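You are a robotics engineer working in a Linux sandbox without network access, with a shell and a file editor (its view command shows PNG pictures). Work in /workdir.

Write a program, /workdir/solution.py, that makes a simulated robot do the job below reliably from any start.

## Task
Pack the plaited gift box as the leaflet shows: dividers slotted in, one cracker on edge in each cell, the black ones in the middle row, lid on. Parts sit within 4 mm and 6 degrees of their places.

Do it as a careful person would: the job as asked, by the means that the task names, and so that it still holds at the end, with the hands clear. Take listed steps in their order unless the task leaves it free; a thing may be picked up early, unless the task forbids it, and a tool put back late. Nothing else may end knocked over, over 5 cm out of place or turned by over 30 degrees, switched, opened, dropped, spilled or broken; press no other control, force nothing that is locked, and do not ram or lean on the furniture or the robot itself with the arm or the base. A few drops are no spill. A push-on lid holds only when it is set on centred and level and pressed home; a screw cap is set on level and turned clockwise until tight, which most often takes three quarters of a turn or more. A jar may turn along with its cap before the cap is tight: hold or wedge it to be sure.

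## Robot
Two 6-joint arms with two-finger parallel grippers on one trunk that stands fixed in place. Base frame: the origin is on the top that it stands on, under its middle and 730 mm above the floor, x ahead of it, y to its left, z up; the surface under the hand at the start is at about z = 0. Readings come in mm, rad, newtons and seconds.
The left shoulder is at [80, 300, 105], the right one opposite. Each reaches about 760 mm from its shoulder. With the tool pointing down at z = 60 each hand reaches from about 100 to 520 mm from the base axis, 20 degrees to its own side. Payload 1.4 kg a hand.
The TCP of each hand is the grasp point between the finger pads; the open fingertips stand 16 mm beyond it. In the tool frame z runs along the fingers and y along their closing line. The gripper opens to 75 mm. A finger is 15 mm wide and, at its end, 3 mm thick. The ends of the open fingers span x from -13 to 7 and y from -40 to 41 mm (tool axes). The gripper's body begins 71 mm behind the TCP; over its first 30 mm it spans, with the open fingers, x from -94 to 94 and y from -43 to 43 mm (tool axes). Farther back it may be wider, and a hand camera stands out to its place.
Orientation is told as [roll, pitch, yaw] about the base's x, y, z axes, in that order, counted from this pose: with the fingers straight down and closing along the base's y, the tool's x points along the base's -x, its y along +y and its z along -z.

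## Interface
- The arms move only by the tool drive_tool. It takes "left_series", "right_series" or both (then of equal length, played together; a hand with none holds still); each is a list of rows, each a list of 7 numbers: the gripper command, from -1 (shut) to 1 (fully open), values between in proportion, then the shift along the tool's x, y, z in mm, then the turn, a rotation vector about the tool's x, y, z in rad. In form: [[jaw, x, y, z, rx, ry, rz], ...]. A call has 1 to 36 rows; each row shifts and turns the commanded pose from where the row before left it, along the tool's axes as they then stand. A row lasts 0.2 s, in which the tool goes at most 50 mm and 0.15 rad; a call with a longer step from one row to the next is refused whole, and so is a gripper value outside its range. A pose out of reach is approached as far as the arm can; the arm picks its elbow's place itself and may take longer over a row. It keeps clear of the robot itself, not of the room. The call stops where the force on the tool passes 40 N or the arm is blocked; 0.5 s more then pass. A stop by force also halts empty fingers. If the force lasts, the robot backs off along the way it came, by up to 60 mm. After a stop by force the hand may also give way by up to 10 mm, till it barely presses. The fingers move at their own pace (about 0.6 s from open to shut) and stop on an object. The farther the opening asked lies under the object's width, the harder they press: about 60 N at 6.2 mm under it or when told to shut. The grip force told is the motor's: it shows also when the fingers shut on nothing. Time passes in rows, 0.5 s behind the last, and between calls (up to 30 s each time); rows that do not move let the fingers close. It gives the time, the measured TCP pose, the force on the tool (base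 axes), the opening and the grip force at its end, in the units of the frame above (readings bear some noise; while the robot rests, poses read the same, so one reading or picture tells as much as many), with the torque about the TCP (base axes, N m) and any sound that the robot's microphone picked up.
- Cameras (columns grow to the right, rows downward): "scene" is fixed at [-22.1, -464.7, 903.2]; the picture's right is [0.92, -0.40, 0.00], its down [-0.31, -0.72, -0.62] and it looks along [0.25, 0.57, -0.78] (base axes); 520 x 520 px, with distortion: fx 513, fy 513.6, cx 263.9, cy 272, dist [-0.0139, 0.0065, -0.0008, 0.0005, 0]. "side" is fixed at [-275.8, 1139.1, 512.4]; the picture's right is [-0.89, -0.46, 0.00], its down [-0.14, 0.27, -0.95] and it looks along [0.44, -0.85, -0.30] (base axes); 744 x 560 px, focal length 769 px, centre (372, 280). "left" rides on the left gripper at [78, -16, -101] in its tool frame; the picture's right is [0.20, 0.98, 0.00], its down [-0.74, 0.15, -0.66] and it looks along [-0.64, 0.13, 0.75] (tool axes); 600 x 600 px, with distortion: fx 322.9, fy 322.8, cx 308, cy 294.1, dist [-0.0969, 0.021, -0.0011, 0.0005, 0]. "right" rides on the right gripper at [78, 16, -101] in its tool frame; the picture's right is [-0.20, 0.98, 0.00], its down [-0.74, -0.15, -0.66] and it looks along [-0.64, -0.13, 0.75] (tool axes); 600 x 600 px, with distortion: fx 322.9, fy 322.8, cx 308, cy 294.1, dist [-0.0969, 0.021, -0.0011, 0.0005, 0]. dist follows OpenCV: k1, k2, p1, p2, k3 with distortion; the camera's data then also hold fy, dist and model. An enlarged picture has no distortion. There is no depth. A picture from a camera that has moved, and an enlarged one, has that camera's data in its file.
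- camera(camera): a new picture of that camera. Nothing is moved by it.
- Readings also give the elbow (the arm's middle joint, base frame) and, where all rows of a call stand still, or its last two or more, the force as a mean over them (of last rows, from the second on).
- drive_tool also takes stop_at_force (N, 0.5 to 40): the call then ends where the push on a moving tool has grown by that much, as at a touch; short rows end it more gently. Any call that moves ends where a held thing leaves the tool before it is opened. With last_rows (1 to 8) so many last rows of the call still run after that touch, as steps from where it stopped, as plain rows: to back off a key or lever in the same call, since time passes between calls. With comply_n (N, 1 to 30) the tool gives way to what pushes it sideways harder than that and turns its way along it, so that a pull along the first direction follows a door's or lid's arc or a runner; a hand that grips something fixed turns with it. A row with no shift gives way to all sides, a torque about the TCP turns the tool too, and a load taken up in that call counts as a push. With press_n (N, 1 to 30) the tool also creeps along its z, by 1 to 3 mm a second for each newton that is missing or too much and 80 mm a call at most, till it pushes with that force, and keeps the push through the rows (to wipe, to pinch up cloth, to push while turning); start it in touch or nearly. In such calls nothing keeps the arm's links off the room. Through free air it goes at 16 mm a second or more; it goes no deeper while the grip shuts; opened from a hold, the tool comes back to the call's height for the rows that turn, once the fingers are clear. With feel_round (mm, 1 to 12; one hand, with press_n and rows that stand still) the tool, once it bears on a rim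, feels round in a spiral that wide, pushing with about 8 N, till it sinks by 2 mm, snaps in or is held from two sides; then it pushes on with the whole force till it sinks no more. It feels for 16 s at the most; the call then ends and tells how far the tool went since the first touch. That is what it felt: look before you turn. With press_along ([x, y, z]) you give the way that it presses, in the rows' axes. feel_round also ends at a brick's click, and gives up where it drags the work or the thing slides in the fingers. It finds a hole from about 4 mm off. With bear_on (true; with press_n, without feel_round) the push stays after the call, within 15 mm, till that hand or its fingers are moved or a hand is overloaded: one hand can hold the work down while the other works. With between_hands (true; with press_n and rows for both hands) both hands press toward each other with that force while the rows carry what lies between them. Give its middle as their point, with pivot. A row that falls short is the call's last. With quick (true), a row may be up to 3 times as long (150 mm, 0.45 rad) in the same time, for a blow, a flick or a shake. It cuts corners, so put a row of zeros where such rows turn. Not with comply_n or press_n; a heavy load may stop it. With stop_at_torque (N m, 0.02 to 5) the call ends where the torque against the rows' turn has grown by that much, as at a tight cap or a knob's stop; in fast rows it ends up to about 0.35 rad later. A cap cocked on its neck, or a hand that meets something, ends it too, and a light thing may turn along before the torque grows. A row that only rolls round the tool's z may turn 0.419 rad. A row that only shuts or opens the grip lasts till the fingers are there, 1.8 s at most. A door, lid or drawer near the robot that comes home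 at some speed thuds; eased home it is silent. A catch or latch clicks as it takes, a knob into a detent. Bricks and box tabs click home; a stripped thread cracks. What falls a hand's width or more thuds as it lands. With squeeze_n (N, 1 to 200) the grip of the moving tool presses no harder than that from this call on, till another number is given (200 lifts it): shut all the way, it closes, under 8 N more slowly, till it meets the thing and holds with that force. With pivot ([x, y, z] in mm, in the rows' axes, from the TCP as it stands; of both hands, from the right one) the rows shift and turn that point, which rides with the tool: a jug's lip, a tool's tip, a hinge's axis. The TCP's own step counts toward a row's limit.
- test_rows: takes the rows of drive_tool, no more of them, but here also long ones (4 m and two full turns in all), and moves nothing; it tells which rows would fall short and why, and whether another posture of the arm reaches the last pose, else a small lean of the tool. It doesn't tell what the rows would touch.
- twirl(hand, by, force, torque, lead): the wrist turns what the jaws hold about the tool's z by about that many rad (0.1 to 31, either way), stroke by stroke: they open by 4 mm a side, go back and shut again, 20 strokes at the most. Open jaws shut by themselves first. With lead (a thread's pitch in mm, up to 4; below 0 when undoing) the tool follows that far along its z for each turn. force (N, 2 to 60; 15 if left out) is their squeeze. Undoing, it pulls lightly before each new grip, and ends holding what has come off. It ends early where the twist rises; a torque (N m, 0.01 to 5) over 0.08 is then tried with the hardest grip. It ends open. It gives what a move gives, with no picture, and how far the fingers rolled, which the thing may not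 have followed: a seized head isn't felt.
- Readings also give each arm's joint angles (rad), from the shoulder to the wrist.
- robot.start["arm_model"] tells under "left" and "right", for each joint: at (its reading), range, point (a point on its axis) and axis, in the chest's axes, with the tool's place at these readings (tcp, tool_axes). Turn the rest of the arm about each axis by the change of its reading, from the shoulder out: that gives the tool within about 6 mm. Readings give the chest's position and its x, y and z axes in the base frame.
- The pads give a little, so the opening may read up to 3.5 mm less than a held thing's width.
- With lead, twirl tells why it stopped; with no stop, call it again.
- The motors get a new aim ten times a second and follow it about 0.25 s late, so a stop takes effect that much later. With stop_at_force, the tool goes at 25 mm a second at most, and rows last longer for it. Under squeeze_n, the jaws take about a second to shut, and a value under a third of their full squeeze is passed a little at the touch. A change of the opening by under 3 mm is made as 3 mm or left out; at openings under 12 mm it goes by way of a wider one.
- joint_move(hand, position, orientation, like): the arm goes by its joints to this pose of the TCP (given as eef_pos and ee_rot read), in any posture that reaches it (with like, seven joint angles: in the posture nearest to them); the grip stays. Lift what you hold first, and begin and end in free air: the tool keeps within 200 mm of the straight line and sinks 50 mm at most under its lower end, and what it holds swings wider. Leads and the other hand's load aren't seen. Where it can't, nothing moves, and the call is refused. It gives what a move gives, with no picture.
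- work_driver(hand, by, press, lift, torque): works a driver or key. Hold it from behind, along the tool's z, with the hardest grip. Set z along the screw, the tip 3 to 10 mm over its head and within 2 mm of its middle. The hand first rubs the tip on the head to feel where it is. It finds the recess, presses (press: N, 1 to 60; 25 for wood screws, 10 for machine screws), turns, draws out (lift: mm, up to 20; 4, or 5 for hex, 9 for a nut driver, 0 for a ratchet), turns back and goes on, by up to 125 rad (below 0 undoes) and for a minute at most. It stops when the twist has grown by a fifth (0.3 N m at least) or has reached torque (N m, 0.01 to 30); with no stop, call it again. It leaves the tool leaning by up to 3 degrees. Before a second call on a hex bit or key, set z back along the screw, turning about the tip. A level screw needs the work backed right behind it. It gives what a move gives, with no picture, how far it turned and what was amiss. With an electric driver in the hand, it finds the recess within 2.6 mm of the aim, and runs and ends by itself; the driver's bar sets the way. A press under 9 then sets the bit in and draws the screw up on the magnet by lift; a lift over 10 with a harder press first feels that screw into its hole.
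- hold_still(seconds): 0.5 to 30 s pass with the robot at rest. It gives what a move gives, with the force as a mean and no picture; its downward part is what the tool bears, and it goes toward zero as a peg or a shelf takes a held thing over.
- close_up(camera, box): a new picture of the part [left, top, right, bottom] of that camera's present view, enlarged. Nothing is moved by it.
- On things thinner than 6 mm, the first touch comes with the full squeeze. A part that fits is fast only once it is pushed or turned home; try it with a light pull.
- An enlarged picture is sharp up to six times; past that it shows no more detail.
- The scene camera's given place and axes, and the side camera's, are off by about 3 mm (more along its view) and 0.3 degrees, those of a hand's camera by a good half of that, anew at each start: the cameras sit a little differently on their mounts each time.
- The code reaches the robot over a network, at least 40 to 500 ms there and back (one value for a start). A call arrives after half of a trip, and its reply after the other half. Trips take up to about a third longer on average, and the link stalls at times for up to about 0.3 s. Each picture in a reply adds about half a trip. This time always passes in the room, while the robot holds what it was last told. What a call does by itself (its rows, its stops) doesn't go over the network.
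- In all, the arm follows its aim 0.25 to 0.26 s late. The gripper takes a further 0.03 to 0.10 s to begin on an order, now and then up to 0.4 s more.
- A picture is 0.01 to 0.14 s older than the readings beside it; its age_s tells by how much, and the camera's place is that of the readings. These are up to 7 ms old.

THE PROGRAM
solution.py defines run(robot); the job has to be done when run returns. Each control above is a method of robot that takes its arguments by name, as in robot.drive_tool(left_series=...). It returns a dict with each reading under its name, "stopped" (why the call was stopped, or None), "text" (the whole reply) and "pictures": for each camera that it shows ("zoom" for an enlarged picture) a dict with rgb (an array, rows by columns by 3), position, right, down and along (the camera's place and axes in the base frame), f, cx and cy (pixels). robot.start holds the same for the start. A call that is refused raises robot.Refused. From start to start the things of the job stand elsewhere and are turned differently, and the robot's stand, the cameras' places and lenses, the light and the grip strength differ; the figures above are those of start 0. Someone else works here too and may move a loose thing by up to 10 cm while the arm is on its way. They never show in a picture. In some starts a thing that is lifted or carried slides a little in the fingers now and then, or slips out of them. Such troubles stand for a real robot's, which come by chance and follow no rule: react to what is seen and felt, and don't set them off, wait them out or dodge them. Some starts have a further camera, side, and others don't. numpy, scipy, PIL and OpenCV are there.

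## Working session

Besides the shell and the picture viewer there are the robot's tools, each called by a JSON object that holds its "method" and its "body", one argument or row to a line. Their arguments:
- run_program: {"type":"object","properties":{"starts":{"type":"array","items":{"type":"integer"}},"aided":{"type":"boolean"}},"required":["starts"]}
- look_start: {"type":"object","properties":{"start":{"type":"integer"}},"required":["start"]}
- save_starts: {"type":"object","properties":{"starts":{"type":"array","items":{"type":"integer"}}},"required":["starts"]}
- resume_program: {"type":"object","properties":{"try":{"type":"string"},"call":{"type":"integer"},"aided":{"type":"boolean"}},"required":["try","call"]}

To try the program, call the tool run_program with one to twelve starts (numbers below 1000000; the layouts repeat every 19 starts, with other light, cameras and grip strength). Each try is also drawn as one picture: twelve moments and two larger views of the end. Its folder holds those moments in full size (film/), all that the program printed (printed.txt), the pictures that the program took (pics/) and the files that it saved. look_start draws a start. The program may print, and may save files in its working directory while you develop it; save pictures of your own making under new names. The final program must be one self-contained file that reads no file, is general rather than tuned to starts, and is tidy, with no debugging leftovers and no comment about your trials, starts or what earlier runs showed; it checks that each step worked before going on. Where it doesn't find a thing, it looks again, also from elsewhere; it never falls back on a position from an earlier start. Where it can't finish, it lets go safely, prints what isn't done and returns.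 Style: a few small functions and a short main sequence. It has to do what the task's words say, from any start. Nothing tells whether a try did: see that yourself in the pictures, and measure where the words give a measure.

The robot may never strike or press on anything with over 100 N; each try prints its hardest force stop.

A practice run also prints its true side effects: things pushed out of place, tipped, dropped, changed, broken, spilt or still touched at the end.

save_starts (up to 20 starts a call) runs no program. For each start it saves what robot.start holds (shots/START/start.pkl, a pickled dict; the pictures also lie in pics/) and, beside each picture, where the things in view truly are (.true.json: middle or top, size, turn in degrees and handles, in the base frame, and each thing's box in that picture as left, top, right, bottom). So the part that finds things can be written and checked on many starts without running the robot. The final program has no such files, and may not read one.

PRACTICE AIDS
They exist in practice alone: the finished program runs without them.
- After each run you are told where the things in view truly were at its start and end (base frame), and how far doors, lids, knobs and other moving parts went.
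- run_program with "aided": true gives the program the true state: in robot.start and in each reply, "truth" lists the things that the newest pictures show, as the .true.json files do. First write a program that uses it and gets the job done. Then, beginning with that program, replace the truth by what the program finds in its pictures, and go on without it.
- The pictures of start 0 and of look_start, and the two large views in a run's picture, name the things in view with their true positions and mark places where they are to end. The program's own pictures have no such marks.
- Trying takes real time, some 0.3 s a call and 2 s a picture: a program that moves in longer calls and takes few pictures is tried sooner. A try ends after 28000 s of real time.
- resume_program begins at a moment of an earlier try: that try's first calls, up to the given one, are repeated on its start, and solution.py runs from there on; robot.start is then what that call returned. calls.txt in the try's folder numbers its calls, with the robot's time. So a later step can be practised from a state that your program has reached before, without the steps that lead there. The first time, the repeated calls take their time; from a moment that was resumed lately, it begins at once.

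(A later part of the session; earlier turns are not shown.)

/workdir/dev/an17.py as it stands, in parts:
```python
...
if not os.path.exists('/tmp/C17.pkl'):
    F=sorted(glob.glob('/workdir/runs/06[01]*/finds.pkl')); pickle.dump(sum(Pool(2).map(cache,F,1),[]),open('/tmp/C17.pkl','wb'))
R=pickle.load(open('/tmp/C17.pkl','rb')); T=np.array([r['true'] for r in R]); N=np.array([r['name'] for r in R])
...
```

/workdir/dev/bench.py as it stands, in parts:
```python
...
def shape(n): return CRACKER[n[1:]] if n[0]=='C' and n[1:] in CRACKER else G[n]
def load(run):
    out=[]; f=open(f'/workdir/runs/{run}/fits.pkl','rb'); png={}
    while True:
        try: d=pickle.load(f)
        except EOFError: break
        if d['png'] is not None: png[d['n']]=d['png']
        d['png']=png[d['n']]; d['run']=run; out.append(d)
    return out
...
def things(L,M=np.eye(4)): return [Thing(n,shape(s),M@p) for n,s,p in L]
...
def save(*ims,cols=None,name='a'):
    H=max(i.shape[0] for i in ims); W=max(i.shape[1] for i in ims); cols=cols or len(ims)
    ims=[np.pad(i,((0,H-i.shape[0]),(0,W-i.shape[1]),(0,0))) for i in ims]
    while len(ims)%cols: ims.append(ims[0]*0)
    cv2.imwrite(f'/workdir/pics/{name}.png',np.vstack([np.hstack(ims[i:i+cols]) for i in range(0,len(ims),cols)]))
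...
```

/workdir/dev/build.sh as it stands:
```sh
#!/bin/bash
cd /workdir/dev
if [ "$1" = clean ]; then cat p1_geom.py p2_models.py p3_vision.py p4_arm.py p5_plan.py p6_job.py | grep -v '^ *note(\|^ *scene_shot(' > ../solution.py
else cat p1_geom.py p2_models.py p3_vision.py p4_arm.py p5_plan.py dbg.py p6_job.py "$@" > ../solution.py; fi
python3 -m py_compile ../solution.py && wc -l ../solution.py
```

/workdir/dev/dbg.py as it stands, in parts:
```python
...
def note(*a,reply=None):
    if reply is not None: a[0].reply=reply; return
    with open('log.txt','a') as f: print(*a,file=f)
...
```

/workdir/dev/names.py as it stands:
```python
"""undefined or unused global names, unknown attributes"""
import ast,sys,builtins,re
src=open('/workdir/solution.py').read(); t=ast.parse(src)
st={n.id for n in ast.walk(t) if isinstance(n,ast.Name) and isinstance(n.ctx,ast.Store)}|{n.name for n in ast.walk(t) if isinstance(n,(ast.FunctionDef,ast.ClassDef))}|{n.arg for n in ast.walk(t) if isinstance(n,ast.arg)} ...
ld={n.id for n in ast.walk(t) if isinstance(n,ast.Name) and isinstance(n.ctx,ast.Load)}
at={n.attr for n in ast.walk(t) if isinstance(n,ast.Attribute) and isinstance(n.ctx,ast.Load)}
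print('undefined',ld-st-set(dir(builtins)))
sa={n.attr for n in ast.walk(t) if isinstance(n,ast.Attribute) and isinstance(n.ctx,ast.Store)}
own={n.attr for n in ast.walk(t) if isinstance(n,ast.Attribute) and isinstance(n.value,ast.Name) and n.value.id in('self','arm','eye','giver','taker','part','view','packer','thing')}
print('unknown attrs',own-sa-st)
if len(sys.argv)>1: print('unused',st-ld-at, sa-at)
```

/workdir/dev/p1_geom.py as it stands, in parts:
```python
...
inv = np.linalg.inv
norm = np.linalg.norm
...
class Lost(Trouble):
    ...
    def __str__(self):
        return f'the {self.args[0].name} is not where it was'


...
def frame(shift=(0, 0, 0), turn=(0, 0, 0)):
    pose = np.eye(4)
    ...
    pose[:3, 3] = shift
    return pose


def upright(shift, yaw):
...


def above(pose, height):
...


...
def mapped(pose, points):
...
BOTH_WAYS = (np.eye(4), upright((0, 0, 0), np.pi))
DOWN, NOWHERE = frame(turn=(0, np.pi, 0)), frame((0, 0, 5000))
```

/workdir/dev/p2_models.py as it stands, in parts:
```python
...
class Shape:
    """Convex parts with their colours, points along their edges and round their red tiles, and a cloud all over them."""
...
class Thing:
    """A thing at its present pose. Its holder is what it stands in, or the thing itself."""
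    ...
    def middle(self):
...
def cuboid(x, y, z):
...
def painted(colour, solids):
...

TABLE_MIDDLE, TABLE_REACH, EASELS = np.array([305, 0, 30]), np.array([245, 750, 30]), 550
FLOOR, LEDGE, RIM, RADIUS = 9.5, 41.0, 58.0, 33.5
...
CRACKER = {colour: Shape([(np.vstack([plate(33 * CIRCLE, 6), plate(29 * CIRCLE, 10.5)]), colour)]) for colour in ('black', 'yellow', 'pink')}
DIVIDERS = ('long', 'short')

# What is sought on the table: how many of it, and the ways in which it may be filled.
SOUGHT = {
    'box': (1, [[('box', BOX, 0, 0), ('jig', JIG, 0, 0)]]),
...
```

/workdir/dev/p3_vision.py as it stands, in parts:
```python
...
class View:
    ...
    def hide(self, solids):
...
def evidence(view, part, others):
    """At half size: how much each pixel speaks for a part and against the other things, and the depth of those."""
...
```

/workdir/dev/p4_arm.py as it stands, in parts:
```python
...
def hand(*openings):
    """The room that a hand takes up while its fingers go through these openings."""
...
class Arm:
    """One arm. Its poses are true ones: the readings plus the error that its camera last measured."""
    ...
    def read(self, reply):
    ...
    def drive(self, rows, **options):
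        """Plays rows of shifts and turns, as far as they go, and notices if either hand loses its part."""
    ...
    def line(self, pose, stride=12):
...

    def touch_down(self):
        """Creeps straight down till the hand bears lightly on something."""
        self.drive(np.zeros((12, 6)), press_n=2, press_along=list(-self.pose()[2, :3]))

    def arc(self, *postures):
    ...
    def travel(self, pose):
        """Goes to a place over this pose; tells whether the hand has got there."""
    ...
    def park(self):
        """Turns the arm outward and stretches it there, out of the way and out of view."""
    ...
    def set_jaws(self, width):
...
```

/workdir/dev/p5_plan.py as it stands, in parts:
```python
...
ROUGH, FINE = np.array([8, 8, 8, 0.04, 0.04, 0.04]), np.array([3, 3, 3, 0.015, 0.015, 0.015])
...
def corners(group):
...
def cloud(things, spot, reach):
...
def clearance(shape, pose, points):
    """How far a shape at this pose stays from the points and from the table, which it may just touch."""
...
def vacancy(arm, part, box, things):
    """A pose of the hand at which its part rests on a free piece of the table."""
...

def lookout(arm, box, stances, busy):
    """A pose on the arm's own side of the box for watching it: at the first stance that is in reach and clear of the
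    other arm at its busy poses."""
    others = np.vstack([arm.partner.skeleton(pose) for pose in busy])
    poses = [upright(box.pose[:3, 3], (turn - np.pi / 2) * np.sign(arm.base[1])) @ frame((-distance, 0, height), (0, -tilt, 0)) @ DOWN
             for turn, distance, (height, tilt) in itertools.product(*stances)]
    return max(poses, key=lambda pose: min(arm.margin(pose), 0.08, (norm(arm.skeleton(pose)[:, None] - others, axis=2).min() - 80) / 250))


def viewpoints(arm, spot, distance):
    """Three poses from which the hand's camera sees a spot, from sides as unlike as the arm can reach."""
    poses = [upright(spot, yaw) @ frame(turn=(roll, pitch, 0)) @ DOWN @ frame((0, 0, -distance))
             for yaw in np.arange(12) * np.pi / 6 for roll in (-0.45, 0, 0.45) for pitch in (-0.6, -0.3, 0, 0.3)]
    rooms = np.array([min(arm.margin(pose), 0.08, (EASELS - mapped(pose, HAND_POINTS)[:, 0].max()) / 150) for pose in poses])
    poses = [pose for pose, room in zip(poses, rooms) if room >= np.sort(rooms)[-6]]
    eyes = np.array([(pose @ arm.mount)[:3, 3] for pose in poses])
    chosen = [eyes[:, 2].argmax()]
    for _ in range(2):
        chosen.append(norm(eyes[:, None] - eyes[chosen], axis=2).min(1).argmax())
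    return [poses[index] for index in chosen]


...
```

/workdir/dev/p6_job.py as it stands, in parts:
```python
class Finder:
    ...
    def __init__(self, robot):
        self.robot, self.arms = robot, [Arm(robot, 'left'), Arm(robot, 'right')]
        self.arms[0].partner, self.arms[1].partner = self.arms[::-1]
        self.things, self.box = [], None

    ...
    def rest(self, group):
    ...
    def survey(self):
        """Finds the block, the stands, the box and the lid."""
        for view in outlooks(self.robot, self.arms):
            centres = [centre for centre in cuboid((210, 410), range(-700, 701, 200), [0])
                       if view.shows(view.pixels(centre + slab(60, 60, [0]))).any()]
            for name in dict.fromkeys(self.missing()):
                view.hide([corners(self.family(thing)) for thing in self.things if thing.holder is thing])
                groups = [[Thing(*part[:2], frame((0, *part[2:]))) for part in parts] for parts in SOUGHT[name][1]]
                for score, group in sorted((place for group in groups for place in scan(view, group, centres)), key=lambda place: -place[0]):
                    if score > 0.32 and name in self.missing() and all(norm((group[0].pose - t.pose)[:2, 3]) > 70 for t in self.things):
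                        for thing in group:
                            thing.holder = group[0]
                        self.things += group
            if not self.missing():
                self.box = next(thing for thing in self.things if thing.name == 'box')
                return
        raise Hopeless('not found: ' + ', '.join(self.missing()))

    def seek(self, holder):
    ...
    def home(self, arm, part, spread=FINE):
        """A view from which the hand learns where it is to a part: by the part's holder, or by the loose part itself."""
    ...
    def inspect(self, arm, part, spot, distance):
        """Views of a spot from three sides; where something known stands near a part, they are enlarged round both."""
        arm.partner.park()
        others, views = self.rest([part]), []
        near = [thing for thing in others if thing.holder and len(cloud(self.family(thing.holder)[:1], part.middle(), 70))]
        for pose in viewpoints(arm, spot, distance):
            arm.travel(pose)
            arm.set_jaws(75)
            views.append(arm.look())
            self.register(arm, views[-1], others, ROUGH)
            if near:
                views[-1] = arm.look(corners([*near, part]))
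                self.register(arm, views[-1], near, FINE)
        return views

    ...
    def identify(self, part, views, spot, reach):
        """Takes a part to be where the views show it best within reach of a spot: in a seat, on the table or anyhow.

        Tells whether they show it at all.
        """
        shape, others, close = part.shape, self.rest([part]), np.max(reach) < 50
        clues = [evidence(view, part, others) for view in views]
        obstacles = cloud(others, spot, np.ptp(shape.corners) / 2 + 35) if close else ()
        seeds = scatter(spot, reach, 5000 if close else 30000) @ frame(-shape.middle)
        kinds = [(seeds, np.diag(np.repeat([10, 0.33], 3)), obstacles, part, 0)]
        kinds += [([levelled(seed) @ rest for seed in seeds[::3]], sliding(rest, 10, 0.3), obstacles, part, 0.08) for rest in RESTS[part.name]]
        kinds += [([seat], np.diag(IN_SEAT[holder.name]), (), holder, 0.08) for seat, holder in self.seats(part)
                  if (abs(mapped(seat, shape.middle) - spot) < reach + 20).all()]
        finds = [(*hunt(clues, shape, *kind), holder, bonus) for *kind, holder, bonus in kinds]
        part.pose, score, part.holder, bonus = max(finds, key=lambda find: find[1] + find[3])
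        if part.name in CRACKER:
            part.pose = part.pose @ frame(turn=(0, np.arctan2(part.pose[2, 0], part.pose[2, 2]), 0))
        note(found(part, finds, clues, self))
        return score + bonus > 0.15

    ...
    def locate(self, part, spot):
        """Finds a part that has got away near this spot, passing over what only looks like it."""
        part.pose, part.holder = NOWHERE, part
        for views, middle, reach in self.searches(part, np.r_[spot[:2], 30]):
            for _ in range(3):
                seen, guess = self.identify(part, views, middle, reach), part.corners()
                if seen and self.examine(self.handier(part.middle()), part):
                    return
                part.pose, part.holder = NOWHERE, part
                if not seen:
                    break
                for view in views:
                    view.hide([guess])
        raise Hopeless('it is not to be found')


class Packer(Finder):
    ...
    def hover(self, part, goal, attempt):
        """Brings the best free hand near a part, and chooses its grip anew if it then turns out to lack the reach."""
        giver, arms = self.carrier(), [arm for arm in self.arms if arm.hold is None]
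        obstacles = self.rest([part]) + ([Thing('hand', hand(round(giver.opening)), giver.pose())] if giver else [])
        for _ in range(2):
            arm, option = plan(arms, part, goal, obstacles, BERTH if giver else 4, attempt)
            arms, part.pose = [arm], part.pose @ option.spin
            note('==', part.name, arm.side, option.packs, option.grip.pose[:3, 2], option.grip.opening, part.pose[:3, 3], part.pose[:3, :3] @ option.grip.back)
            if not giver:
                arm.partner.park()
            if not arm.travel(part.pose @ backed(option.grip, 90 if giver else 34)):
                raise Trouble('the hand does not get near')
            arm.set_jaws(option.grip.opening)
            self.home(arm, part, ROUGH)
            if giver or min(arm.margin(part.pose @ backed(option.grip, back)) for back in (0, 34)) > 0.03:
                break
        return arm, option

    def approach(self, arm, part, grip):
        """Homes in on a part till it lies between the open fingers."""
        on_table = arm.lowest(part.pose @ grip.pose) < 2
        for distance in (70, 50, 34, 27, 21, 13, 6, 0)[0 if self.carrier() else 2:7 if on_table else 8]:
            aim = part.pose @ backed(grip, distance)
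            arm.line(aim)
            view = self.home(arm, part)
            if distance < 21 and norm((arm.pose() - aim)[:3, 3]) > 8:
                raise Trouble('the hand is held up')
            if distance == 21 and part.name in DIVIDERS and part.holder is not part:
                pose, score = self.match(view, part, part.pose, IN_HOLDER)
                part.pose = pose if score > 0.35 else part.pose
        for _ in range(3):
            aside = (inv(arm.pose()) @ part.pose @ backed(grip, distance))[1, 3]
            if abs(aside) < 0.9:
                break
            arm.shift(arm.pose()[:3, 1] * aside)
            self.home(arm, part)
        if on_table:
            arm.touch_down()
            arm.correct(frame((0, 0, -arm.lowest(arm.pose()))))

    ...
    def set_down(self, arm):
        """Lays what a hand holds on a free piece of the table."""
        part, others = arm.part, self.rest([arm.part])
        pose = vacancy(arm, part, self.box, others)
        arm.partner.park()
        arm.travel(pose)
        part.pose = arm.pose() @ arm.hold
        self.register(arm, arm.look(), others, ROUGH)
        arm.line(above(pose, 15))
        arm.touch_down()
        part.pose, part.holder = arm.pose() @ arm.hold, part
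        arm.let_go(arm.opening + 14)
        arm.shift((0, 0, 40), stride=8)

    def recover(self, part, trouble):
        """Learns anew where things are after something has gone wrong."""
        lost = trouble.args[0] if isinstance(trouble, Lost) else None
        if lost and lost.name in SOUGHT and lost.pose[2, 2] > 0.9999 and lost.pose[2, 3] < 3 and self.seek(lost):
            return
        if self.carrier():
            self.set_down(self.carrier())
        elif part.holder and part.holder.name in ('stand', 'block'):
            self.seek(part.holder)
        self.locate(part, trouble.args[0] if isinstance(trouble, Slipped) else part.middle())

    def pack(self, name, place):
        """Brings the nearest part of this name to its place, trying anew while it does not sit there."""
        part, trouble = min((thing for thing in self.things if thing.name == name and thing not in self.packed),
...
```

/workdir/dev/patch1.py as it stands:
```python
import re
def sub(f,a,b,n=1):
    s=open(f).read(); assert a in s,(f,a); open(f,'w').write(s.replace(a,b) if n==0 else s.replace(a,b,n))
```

```bash
cd /workdir/dev; mkdir -p old4; cp p?_*.py old4/; cat > /tmp/p.py <<'E'
from patch1 import sub
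sub('p1_geom.py', "return f'the {self.args[0].name} is not where it was'", "return f'the {self.args[0].name} cannot be seen where expected'")
sub('p2_models.py', "TABLE_MIDDLE, TABLE_REACH, EASELS = np.array([305, 0, 30]), np.array([245, 750, 30]), 550",
    "TABLE_MIDDLE, TABLE_REACH = np.array([305, 0, 30]), np.array([245, 750, 30])")
sub('p2_models.py', "DIVIDERS = ('long', 'short')\n", """DIVIDERS = ('long', 'short')
# The room behind the box that is left to the leaflet's easel.
EASEL = Shape(painted('cream', [np.vstack([cuboid((-220, 220), (260, 420), [0]), cuboid((-220, 220), [420], [245])])]))
""")
sub('p4_arm.py', '''    def touch_down(self):
        """Creeps straight down till the hand bears lightly on something."""
        self.drive(np.zeros((12, 6)), press_n=2, press_along=list(-self.pose()[2, :3]))
''', '''    def bear_down(self, slide=(0, 0, 0), rows=12):
        """Creeps straight down till the hand bears lightly on something, and keeps that up while it slides along."""
        axes = self.pose()[:3, :3]
        self.drive([np.r_[slide @ axes / rows, 0, 0, 0]] * rows, press_n=2, press_along=list(-axes[2]))
''')
s=open('p6_job.py').read().replace('arm.touch_down()','arm.bear_down()'); open('p6_job.py','w').write(s)
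sub('p5_plan.py', '''def viewpoints(arm, spot, distance):
    """Three poses from which the hand's camera sees a spot, from sides as unlike as the arm can reach."""''',
'''def viewpoints(arm, spot, distance, limit):
    """Three poses short of this x from which the hand's camera sees a spot, from sides as unlike as the arm can reach."""''')
sub('p5_plan.py', "(EASELS - mapped", "(limit - mapped")
sub('p5_plan.py', '''def lookout(''', '''def way_out(arms, part, points):
    """The level shift that takes a loose part best out from among these points, and into good reach."""
    outline = ConvexHull(part.corners()[:, :2]).equations

    def crowding(shift):
        distances = ((points - shift)[:, :2] @ outline[:, :2].T + outline[:, 2]).max(1)
        return np.log(2 + np.exp(-distances.clip(0) / 10).sum())

    def cost(shift):
        strain = min(abs(norm((part.middle() + shift - arm.base)[:2]) - 320) for arm in arms)
        worst = max(crowding(shift * share) for share in (0.15, 0.3, 0.5, 0.75))
        return crowding(shift) + 4 * max(worst - crowding(0), 0) + max(strain - 50, 0) / 40 + norm(shift) / 80

    return min((length * upright((0, 0, 0), yaw)[:3, 0] for length in (30, 50, 70, 90) for yaw in np.arange(24) * np.pi / 12), key=cost)


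def fingertips_on(arms, part, shift, points):
    """The best arm and pose of its shut hand for dragging a part by this shift, on top of it and toward its low side.

    Also tells whether the hand has room for that.
    """
    surface = mapped(part.pose, part.shape.cloud)
    spot = 0.65 * part.middle() + 0.35 * surface[surface[:, 2] < surface[:, 2].min() + 4].mean(0)
    spot[2] = surface[np.argsort(norm((surface - spot)[:, :2], axis=1))[:6], 2].max()
    choices = []
    for yaw, tilt in itertools.product(np.arange(12) * np.pi / 6, (-0.3, 0, 0.3, 0.6)):
        pose = upright(spot, yaw) @ frame(turn=(0, -tilt, 0)) @ DOWN @ frame((1.5, 0, -16))
        way = [above(pose, 30)] + [frame(shift * share) @ pose for share in np.linspace(0, 1, 7)]
        clear = min(clearance(hand(0), step, points) for step in way)
        choices += [(min(clear / 40, 0.12, *map(arm.margin, way)) - abs(tilt) / 20, arm, pose) for arm in arms]
    room, arm, pose = max(choices, key=lambda choice: choice[0])
    return arm, pose, room > -0.02


def lookout(''')
sub('p6_job.py', "self.things, self.box = [], None", "self.things, self.box, self.easel = [], None, None")
sub('p6_job.py', """                self.box = next(thing for thing in self.things if thing.name == 'box')
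""", """                self.box = next(thing for thing in self.things if thing.name == 'box')
                self.box.pose = max((self.box.pose @ way for way in BOTH_WAYS), key=lambda pose: pose[0, 1])
                self.easel = Thing('easel', EASEL, self.box.pose)
""")
sub('p6_job.py', "for pose in viewpoints(arm, spot, distance):", "for pose in viewpoints(arm, spot, distance, self.easel.corners()[:, 0].min()):")
sub('p6_job.py', """        clues = [evidence(view, part, others) for view in views]
""", """        for view in views:
            view.hide([self.easel.corners()])
        clues = [evidence(view, part, others) for view in views]
""")
sub('p6_job.py', "obstacles = self.rest([part]) + ([Thing('hand', hand(round(giver.opening)), giver.pose())] if giver else [])",
    "obstacles = self.rest([part]) + [Thing('hand', hand(round(giver.opening)), giver.pose()) if giver else self.easel]")
sub('p6_job.py', "pose = vacancy(arm, part, self.box, others)", "pose = vacancy(arm, part, self.box, [*others, self.easel])")
sub('p6_job.py', '''    def recover(self, part, trouble):
        """Learns anew where things are after something has gone wrong."""
        lost = trouble.args[0] if isinstance(trouble, Lost) else None
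''', '''    def drag(self, part):
        """Draws a part that lies awkwardly into the open under the shut fingertips, if there is room for that."""
        points = cloud([*self.rest([part]), self.easel], part.middle(), 260)
        shift = way_out(self.arms, part, points)
        arm, pose, possible = fingertips_on(self.arms, part, shift, points)
        note('DRAG', possible, arm.side, 'from', part.middle(), 'by', shift, 'on', pose[:3, 3], pose[:3, 2])
        if possible:
            touch = inv(part.pose) @ pose
            arm.partner.park()
            arm.travel(pose)
            self.home(arm, part, ROUGH)
            arm.set_jaws(0)
            for height in (35, 22):
                arm.line(above(part.pose @ touch, height))
                self.home(arm, part)
            arm.line(above(part.pose @ touch, 9))
            arm.bear_down()
            arm.bear_down(shift, rows=36)
            arm.shift((0, 0, 40), stride=8)
            self.locate(part, part.middle() + shift / 2)
            note('DRAGGED', part.middle(), part.pose[2, :3])

    def recover(self, part, trouble):
        """Learns anew where things are after something has gone wrong, and frees a loose part that could not be gripped."""
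        lost = trouble.args[0] if isinstance(trouble, Lost) else None
        awkward = part.holder is part and not lost
''')
sub('p6_job.py', """        self.locate(part, trouble.args[0] if isinstance(trouble, Slipped) else part.middle())
""", """        self.locate(part, trouble.args[0] if isinstance(trouble, Slipped) else part.middle())
        if awkward and part.holder is part and part.corners()[:, 2].min() < 25:
            self.drag(part)
""")
E
PYTHONPATH=. python3 /tmp/p.py; ./build.sh; cd ..; python3 dev/names.py; cat dev/bench.py | head -60; cat dev/feas.py
```

```text
1609 ../solution.py
undefined set()
unknown attrs {'args'}
import pickle,sys,time,os
def lib(*files):
    g={'note':lambda *a,**k:None}
    exec(''.join(open('/workdir/dev/'+f).read() for f in files),g); return g
G=lib('p1_geom.py','p2_models.py','p3_vision.py','p4_arm.py','p5_plan.py'); globals().update({k:v for k,v in G.items() if not k.startswith('__')})
np.set_printoptions(precision=2,suppress=True,linewidth=180)
def shape(n): return CRACKER[n[1:]] if n[0]=='C' and n[1:] in CRACKER else G[n]
def load(run):
    out=[]; f=open(f'/workdir/runs/{run}/fits.pkl','rb'); png={}
    while True:
        try: d=pickle.load(f)
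        except EOFError: break
        if d['png'] is not None: png[d['n']]=d['png']
        d['png']=png[d['n']]; d['run']=run; out.append(d)
    return out
def mkview(d):
    rgb=cv2.imdecode(d['png'],1); P=d['pose']; K=d['lens']
    v=View(dict(rgb=rgb,position=P[:3,3],right=P[:3,0],down=P[:3,1],along=P[:3,2],f=K[0,0],fy=K[1,1],cx=K[0,2]+.5,cy=K[1,2]+.5)); v.rgb=rgb
    v.clear=np.unpackbits(d['clear'])[:v.clear.size].reshape(v.clear.shape); return v
def things(L,M=np.eye(4)): return [Thing(n,shape(s),M@p) for n,s,p in L]
def draw(v,group,others=(),im=None,col=(255,255,0)):
    im=v.rgb[:,:,::-1].copy() if im is None else im
    for u in visible_edges(v,group,others)[1]: cv2.circle(im,(int(u[0]*16),int(u[1]*16)),12,col,-1,cv2.LINE_AA,4)
    return im
def save(*ims,cols=None,name='a'):
    H=max(i.shape[0] for i in ims); W=max(i.shape[1] for i in ims); cols=cols or len(ims)
    ims=[np.pad(i,((0,H-i.shape[0]),(0,W-i.shape[1]),(0,0))) for i in ims]
    while len(ims)%cols: ims.append(ims[0]*0)
    cv2.imwrite(f'/workdir/pics/{name}.png',np.vstack([np.hstack(ims[i:i+cols]) for i in range(0,len(ims),cols)]))
def perr(a,b):
    D=inv(b)@a; return np.r_[D[:3,3],np.degrees(turn_of(D))]
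from bench import *
import json,glob
from layouts import layout
class R: start=pickle.load(open('/workdir/shots/0/start.pkl','rb'))
arms=[Arm(R,s) for s in('left','right')]
def parts(s):
    T={}
    for f in glob.glob(f'/workdir/shots/{s}/pics/*.true.json'):
        for t in json.load(open(f))['things']: T[(t['name'],tuple(t['centre']))]=t
    out=[]
    for t in T.values():
        n=t['name'].split()[0] if 'plaited' not in t['name'] else t['name'].split()[-1]; x,y,_=t['centre']; yaw=np.radians(t['yaw'])
        if n in CRACKER: out.append(Thing(n,CRACKER[n],upright((x,y,38.5),yaw+np.pi/2)))
        if n in('long','short'): out.append(Thing(n,G[n.upper()],upright((x,y,5),yaw)))
        if n=='lid': out.append(Thing(n,LID,upright((x,y,0),yaw)))
    b=layout(s)['box']; return Thing('box',BOX,upright((*b[:2],0),-np.pi/2)),out
if __name__=='__main__':
  for s in eval(sys.argv[1]):
    box,T=parts(s); o=[]; t0=time.time()
    for name,place in STEPS:
        g=box.pose@place; c=[t for t in T if t.name==name]
        if not c: o.append('   ?    '); continue
        part=min(c,key=lambda t:norm(t.pose[:2,3]-g[:2,3])); T.remove(part)
        try: arm,op=plan(arms,part,g,T+[box],4,0)
        except Trouble: o.append('  XXX   '); continue
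        grip=op.grip.pose; room=min(op.room,*(arm.margin(part.pose@op.spin@backed(op.grip,d)) for d in(0,33)))
        o.append('%s%s%3d/%2d%s'%(name[0],arm.side[0].upper(),room*100,round(np.arcsin((inv(grip))[2,0])*100),('' if op.packs else '!')+('' if op.spin[0,0]>.99 else 's')+('' if op.grip.opening-op.grip.width>15 else 'n')))
    print('%2d'%s,*o,'%.0fs'%(time.time()-t0))
```

```bash
cd /workdir/dev; cat > t_drag.py <<'E'
from bench import *
import glob
class R: start=pickle.load(open('/workdir/shots/0/start.pkl','rb'))
arms=[Arm(R,s) for s in('left','right')]
ims=[]; seen=[]
for run in sorted(glob.glob('/workdir/runs/06[23]_*')):
    try: f=open(run+'/finds.pkl','rb')
    except: continue
    while True:
        try: d=pickle.load(f)
        except EOFError: break
        pose,s,h,b=max(d['finds'],key=lambda f:f[1]+f[3])
        if h!=d['name'] or s+b<0.5: continue
        part=things([d['part']])[0]; m=part.middle()
        if part.corners()[:,2].min()>25 or any(r==run and norm(m-x)<25 for r,x in seen): continue
        oth=things([o for o in d['others'] if o[1]]); pts=cloud(oth+[Thing('e',EASEL,d['box'])],m,260)
        if norm(pts[:,None,:2]-mapped(part.pose,part.shape.cloud)[None,::5,:2],axis=2).min()>12: continue
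        seen.append((run,m))
        t0=time.time(); sh=way_out(arms,part,pts); arm,P,ok=fingertips_on(arms,part,sh,pts)
        print(run[-12:],part.name,m.round(),part.pose[2,:3].round(1),'shift',sh.round(),arm.side,ok,P[:3,2].round(1),'%.1fs'%(time.time()-t0))
        im=np.full((300,300,3),255,np.uint8); px=lambda p:np.int32(np.c_[150-(p[:,1]-m[1])*.8,150-(p[:,0]-m[0])*.8])
        for q,p in zip(px(pts),pts): cv2.circle(im,tuple(map(int,q)),1,(int(200-p[2]*2),)*3,-1)
        for M,c in((np.eye(4),(0,0,255)),(frame(sh),(0,160,0) if ok else (255,0,255))): cv2.polylines(im,[cv2.convexHull(px(mapped(M,part.corners())))],True,c,1)
        cv2.circle(im,tuple(map(int,px(mapped(P,[(-1.5,0,16)]))[0])),4,(255,0,0),-1); cv2.putText(im,run[-3:]+' '+part.name+' z%d'%m[2],(3,14),0,.5,(0,0,0)); ims.append(im)
save(*ims,cols=6)
E
PYTHONPATH=.:$PYTHONPATH python3 t_drag.py
```

```text
062_start190 long [442. 115.   2.] [0. 1. 0.] shift [ 8. 29.  0.] left True [ 0.  0. -1.] 0.9s
062_start191 short [193.   3.   2.] [-0.  1.  0.] shift [-68. -18.   0.] right True [ 0.  0. -1.] 1.1s
062_start191 black [296.  11.  41.] [-0.   0.1  1. ] shift [23. 87.  0.] left True [ 0.  0. -1.] 1.4s
062_start193 long [498.  64.  22.] [0. 0. 1.] shift [-45.  78.   0.] left True [ 0.3  0.  -1. ] 0.5s
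062_start193 short [360. 136.   2.] [-0.  1.  0.] shift [ 0. 50.  0.] left True [ 0.  0. -1.] 0.6s
062_start193 black [293. -43.  53.] [ 0.  -0.1  1. ] shift [-15. -26.   0.] right True [-0.  0. -1.] 0.8s
062_start194 long [ 152. -171.    2.] [0. 1. 0.] shift [-64.  64.   0.] right True [ 0.  0. -1.] 0.5s
062_start194 short [160. -95.   2.] [-0.  1.  0.] shift [-78.  45.   0.] left True [-0. -0. -1.] 0.6s
062_start194 short [306.  19.  33.] [-0.5 -0.8  0.4] shift [ -8. -29.   0.] right True [ 0.  0. -1.] 0.8s
062_start194 black [297.  54.  42.] [-0.  0.  1.] shift [ 15. -26.   0.] left True [ 0.  0. -1.] 0.8s
062_start196 long [ 452. -373.    3.] [ 0.  -1.  -0.1] shift [ 0. 30.  0.] right True [ 0.  0. -1.] 0.7s
062_start196 long [ 453. -399.    2.] [0. 1. 0.] shift [ 0. 30.  0.] right True [ 0.  0. -1.] 0.7s
062_start206 long [423.  12.   7.] [ 0.1 -1.  -0.1] shift [-35.  35.   0.] left True [ 0.  0. -1.] 0.7s
063_start209 long [448. 236.  18.] [0.2 1.  0.2] shift [-23. -87.   0.] left True [ 0.  0. -1.] 0.6s
063_start209 long [467. 188.   9.] [ 0.  -1.   0.2] shift [ -0. -30.   0.] left True [ 0.  0. -1.] 0.6s
063_start209 short [430. 221.   2.] [0. 1. 0.] shift [-87.  23.   0.] left True [ 0.  0. -1.] 0.6s
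063_start209 black [297. 114.  34.] [0. 0. 1.] shift [-15. -26.   0.] left True [ 0.  0. -1.] 0.7s
063_start210 long [310. -32.  55.] [ 0.3 -0.   0.9] shift [ -8. -29.   0.] left True [ 0.  0. -1.] 0.8s
063_start210 long [430.  75.  13.] [ 0.1 -1.  -0.1] shift [-64.  64.   0.] left True [ 0. -0. -1.] 0.7s
063_start210 short [346. 131.   2.] [0. 1. 0.] shift [ 0. 30.  0.] left True [ 0.  0. -1.] 0.7s
063_start210 black [299.  11.  41.] [-0.   0.1  1. ] shift [23. 87.  0.] left True [ 0.  0. -1.] 0.9s
063_start211 long [450.  -7.  24.] [ 0.  -0.9 -0.3] shift [-64. -64.   0.] right False [-0.  0. -1.] 0.8s
063_start211 long [488.  11.  22.] [0. 0. 1.] shift [35. 61.  0.] left True [ 0.3 -0.1 -1. ] 0.7s
063_start211 long [463.  93.   4.] [-0. -1.  0.] shift [23. 87.  0.] left True [ 0.  0. -1.] 0.6s
063_start211 short [387.  -8.  13.] [-0.  -1.  -0.3] shift [ -0. -90.   0.] right True [ 0.  0. -1.] 0.8s
063_start211 black [277. 144.  31.] [-0.  0.  1.] shift [-45. -78.   0.] left True [ 0.1  0.3 -1. ] 0.6s
063_start213 long [300.  19.  32.] [ 0. -0.  1.] shift [-8. 29.  0.] left True [ 0.  0. -1.] 0.8s
063_start213 long [440. 127.  17.] [-0.   1.   0.1] shift [-68. -18.   0.] left False [-0.  -0.3 -1. ] 0.9s
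063_start213 short [379. 146.   8.] [-0.  -0.9  0.3] shift [-45.  78.   0.] left True [ 0.  0. -1.] 0.9s
063_start213 black [284.  56.  44.] [-0. -0.  1.] shift [ -0. -30.   0.] left True [ 0.  0. -1.] 1.0s
063_start215 long [ 441. -208.   13.] [ 0.  -0.9  0.4] shift [-21. -21.   0.] right False [ 0.  0. -1.] 0.7s
063_start215 long [ 390. -319.   57.] [-0.5 -0.1  0.9] shift [35. 61.  0.] right True [ 0.  0. -1.] 0.8s
063_start215 black [ 132. -147.   29.] [ 0.  -0.5  0.8] shift [-45.  78.   0.] left True [-0.3 -0.1 -1. ] 0.5s
063_start215 black [ 292. -340.   43.] [ 0.  -0.1  1. ] shift [23. 87.  0.] right True [ 0.  0. -1.] 1.0s
063_start216 long [394.  -4.   2.] [0. 1. 0.] shift [ 64. -64.   0.] right True [ 0.  0. -1.] 1.0s
063_start216 long [432.  36.  12.] [-0.1 -1.   0.1] shift [ 23. -87.   0.] right True [ 0.3  0.  -1. ] 0.8s
063_start216 short [343.  28.  12.] [0.  0.8 0.5] shift [15. 26.  0.] left True [ 0.  0. -1.] 0.9s
063_start216 black [263.  73.  32.] [ 0.  -0.1  1. ] shift [-87. -23.   0.] left True [ 0.  0. -1.] 0.9s
063_start222 long [341. -48.  37.] [-0.2 -0.3  0.9] shift [-48.  13.   0.] right False [ 0.  0. -1.] 1.0s
063_start222 short [372.  14.  12.] [-0.  -0.9  0.5] shift [ 0. 30.  0.] left True [ 0.  0. -1.] 1.0s
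063_start222 black [270.  60.  32.] [-0.   0.1  1. ] shift [-87. -23.   0.] left True [ 0.  0. -1.] 1.0s
063_start222 black [298. -44.  41.] [-0.   0.1  1. ] shift [ -0. -30.   0.] right True [ 0.  0. -1.] 1.1s
063_start225 long [516. -82.   2.] [0. 1. 0.] shift [-78.  45.   0.] right False [ 0.3 -0.1 -1. ] 0.8s
063_start225 long [513. -49.  11.] [-0.   0.9 -0.3] shift [-87.  23.   0.] left True [ 0.3 -0.5 -0.8] 0.8s
063_start225 long [530. -20.   2.] [0. 1. 0.] shift [-90.   0.   0.] right False [ 0.3 -0.1 -1. ] 0.8s
063_start225 long [522.   1.  17.] [ 0.  -0.6  0.8] shift [-87. -23.   0.] right False [ 0.3 -0.1 -1. ] 0.7s
063_start225 long [339.  54.  23.] [ 0.  -0.1 -1. ] shift [ 35. -35.   0.] left True [ 0.  0. -1.] 0.9s
063_start225 long [443.  73.   2.] [0. 1. 0.] shift [-21. -21.   0.] left True [ 0.  0. -1.] 0.9s
063_start225 black [151. 118.  13.] [-0.   1.   0.1] shift [-78. -45.   0.] right True [ 0.  0. -1.] 0.8s
063_start225 black [477. 134.  11.] [-0.  1.  0.] shift [-64. -64.   0.] left True [-0. -0. -1.] 0.7s
```

View /workdir/pics/a.png

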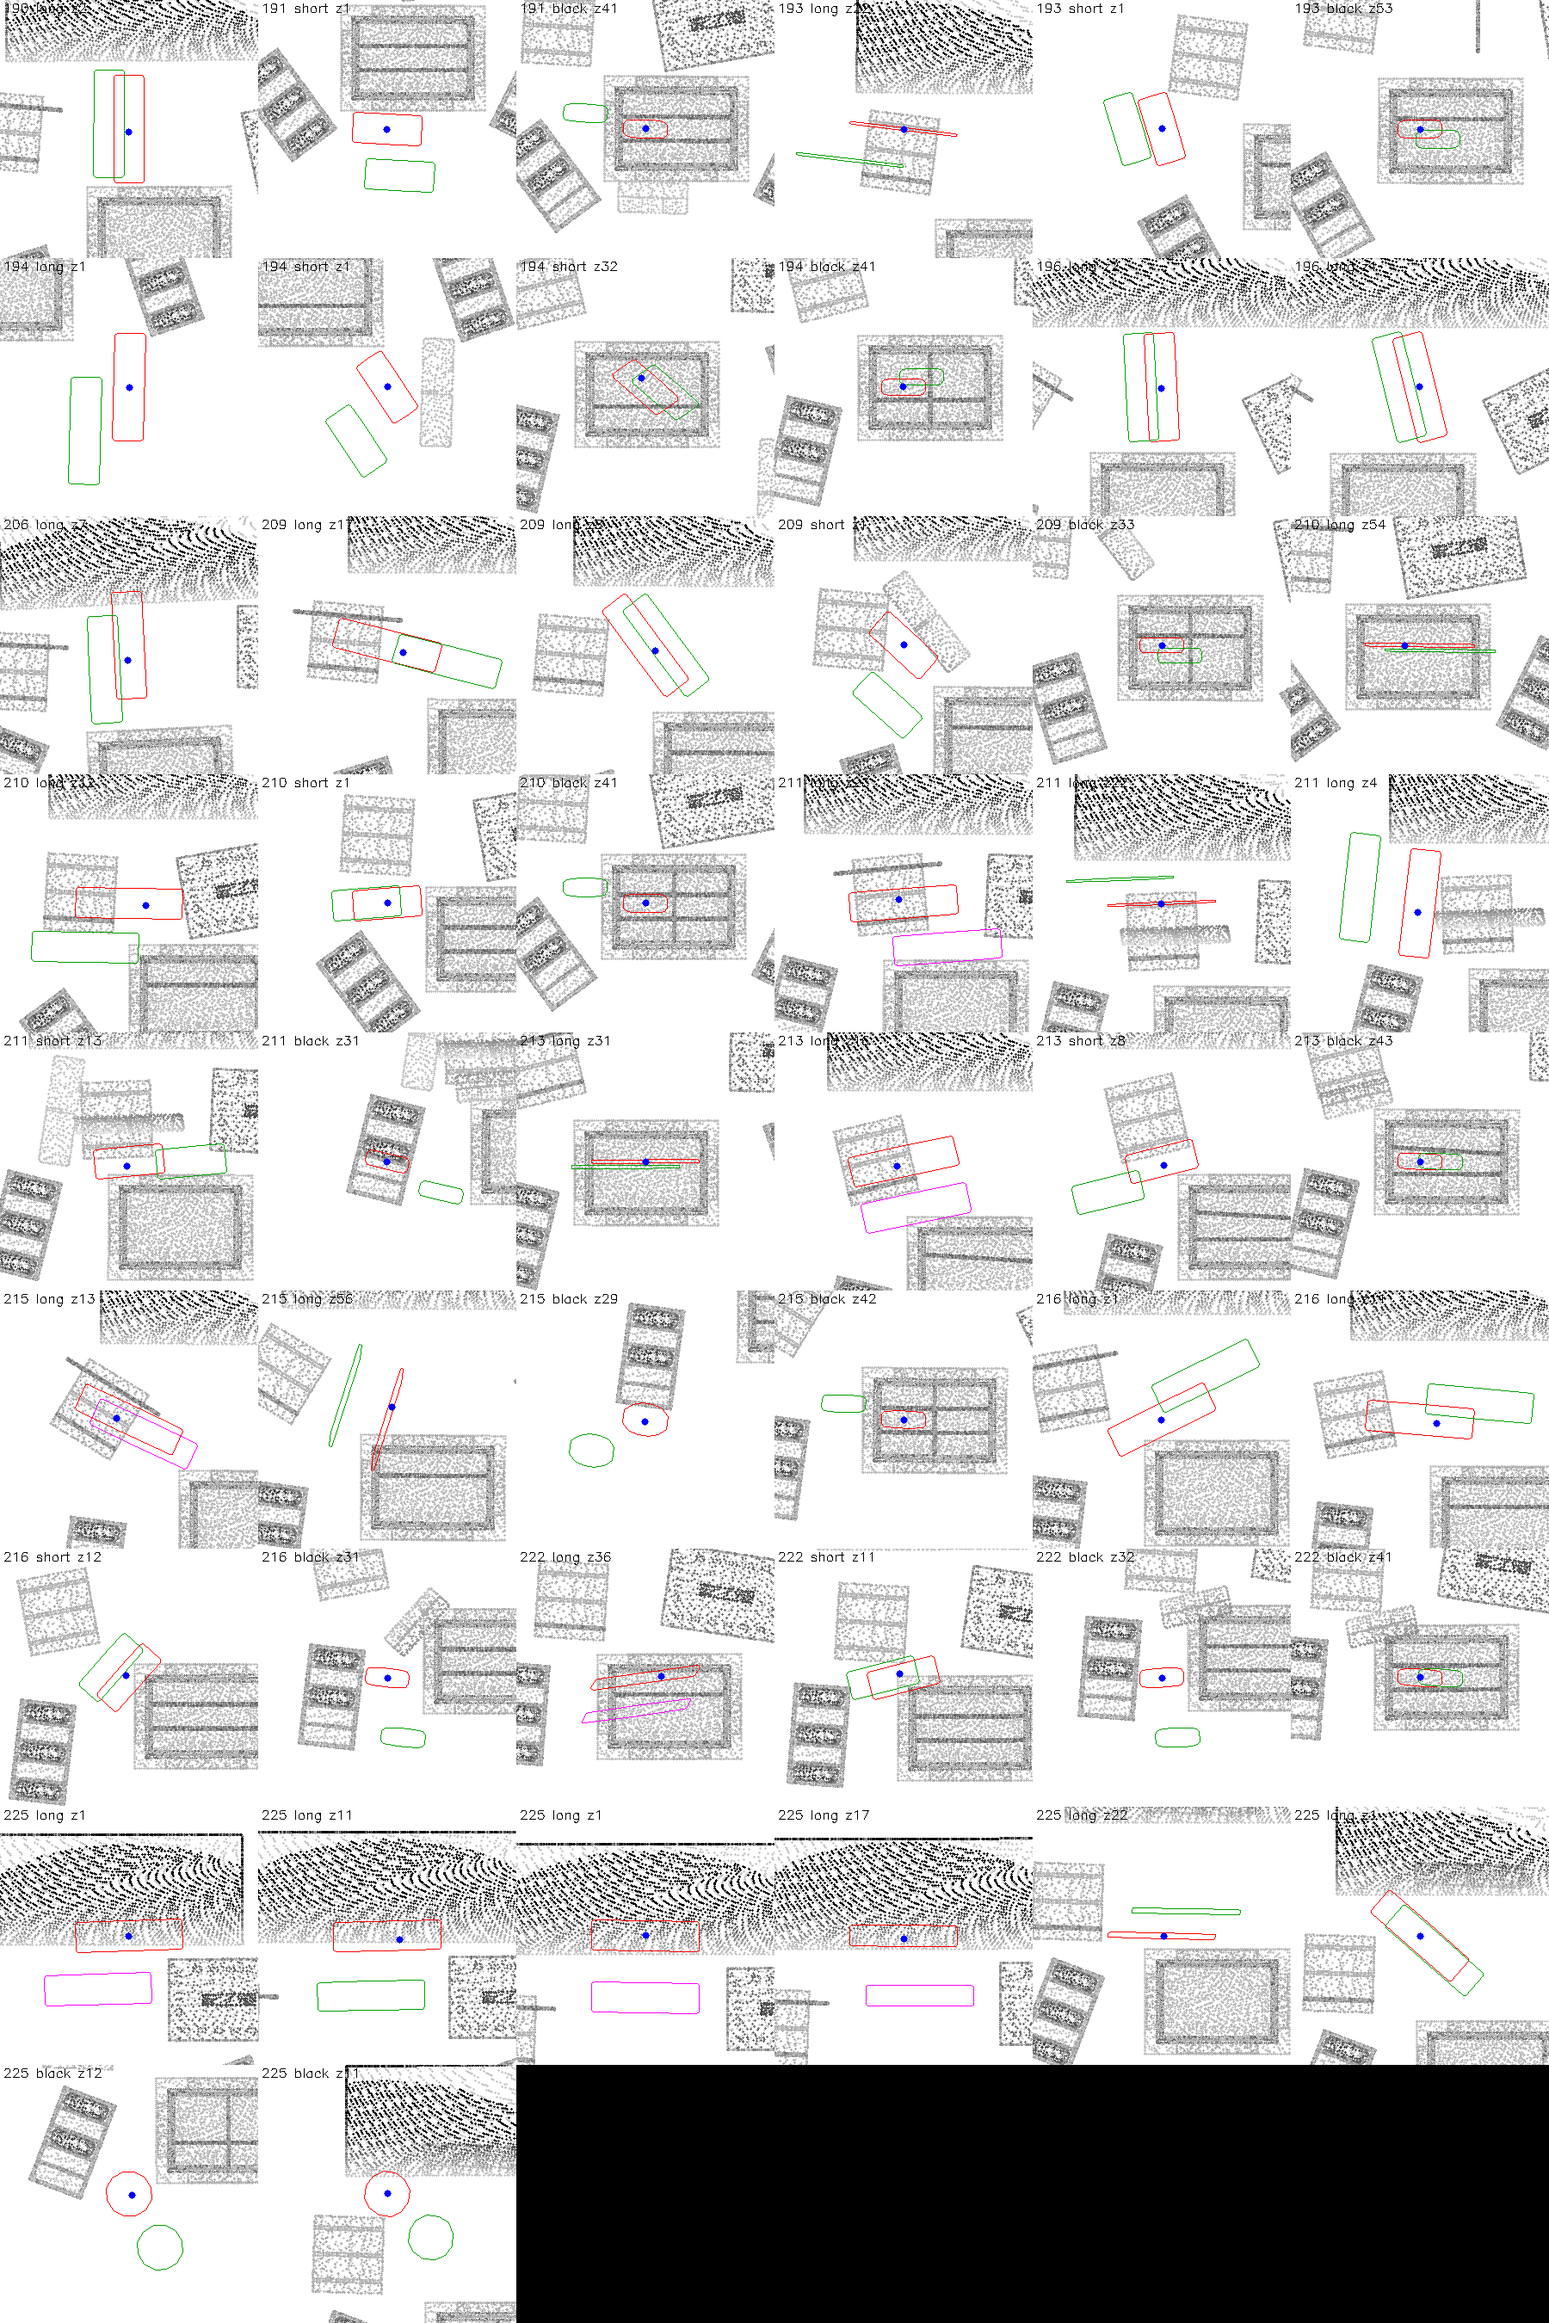

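```bash
cd /workdir/dev; cat > /tmp/p.py <<'E'
from patch1 import sub
s=open('p5_plan.py').read()
a=s.index('def way_out('); b=s.index('def lookout(')
s=s[:a]+'''def ways_out(arms, part, points):
    """Level shifts that do not push a lying part into these points, the best first: into the open and into good reach."""
    outline, barriers = ConvexHull(part.corners()[:, :2]).equations, points[points[:, 2] > part.corners()[:, 2].min() + 3]

    def crowding(shift, crowd):
        distances = ((crowd - shift)[:, :2] @ outline[:, :2].T + outline[:, 2]).max(1)
        return np.log(4 + np.exp(-distances.clip(0) / 8).sum())

    def cost(shift):
        strain = min(abs(norm((part.middle() + shift - arm.base)[:2]) - 320) for arm in arms)
        return crowding(shift, points) + max(strain - 50, 0) / 40 + norm(shift) / 200

    shifts = [length * upright((0, 0, 0), yaw)[:3, 0] for length in (40, 60, 80, 100) for yaw in np.arange(24) * np.pi / 12]
    return sorted((shift for shift in shifts if max(crowding(shift * share, barriers) for share in (0.2, 0.4, 0.7, 1))
                   < crowding(0, barriers) + 0.2), key=cost)


def dragging(arms, part, points):
    """An arm, a pose of its shut hand on a lying part, toward the low side, and a shift that draws the part into the open."""
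    surface = mapped(part.pose, part.shape.cloud)
    spot = 0.65 * part.middle() + 0.35 * surface[surface[:, 2] < surface[:, 2].min() + 4].mean(0)
    spot[2] = surface[np.argsort(norm((surface - spot)[:, :2], axis=1))[:6], 2].max()
    for shift in ways_out(arms, part, points)[:10]:
        choices = []
        for yaw, tilt in itertools.product(np.arange(12) * np.pi / 6, (-0.3, 0, 0.3, 0.6)):
            pose = upright(spot, yaw) @ frame(turn=(0, -tilt, 0)) @ DOWN @ frame((1.5, 0, -16))
            way = [above(pose, 30)] + [frame(shift * share) @ pose for share in np.linspace(0, 1, 7)]
            clear = min(clearance(hand(0), step, points) for step in way)
            choices += [(min(clear / 40, 0.12, *map(arm.margin, way)) - abs(tilt) / 20, arm, pose) for arm in arms]
        room, arm, pose = max(choices, key=lambda choice: choice[0])
        if room > -0.02:
            return arm, pose, shift
    return None, None, None


'''+s[b:]
open('p5_plan.py','w').write(s)
s=open('p6_job.py').read()
a=s.index('    def drag('); b=s.index('    def recover(')
s=s[:a]+'''    def drag(self, part):
        """Draws a part that lies awkwardly into the open under the shut fingertips, if there is room for that."""
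        arm, pose, shift = dragging(self.arms, part, cloud([*self.rest([part]), self.easel], part.middle(), 260))
        note('DRAG', arm and arm.side, 'from', part.middle(), part.pose[2, :3], 'by', shift, 'on', arm and pose[:3, 3])
        if arm:
            touch = inv(part.pose) @ pose
            arm.partner.park()
            arm.travel(pose)
            self.home(arm, part, ROUGH)
            arm.set_jaws(0)
            for height in (35, 22, 10):
                arm.line(above(part.pose @ touch, height))
                self.home(arm, part)
            arm.bear_down()
            arm.bear_down(shift, rows=36)
            arm.shift((0, 0, 40), stride=8)
            self.locate(part, part.middle() + shift / 2)
            note('DRAGGED', part.middle(), part.pose[2, :3])

'''+s[b:]
open('p6_job.py','w').write(s)
sub('p6_job.py',"if awkward and part.holder is part and part.corners()[:, 2].min() < 25:","if awkward and part.holder is part and abs(part.pose[2, 1]) > 0.6 and part.corners()[:, 2].min() < 25:")
sub('t_drag.py',"if part.corners()[:,2].min()>25 or","if part.corners()[:,2].min()>25 or abs(part.pose[2,1])<.6 or")
sub('t_drag.py',"sh=way_out(arms,part,pts); arm,P,ok=fingertips_on(arms,part,sh,pts)","arm,P,sh=dragging(arms,part,pts); ok=bool(arm)\n        if not ok: arm,P,sh=arms[0],part.pose,np.zeros(3)")
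E
PYTHONPATH=. python3 /tmp/p.py; ./build.sh; python3 names.py; PYTHONPATH=.:$PYTHONPATH python3 t_drag.py | awk '{print $NF}' | sort -n | tail -3
```

```text
1607 ../solution.py
undefined set()
unknown attrs {'args'}
3.7s
3.7s
3.8s
```

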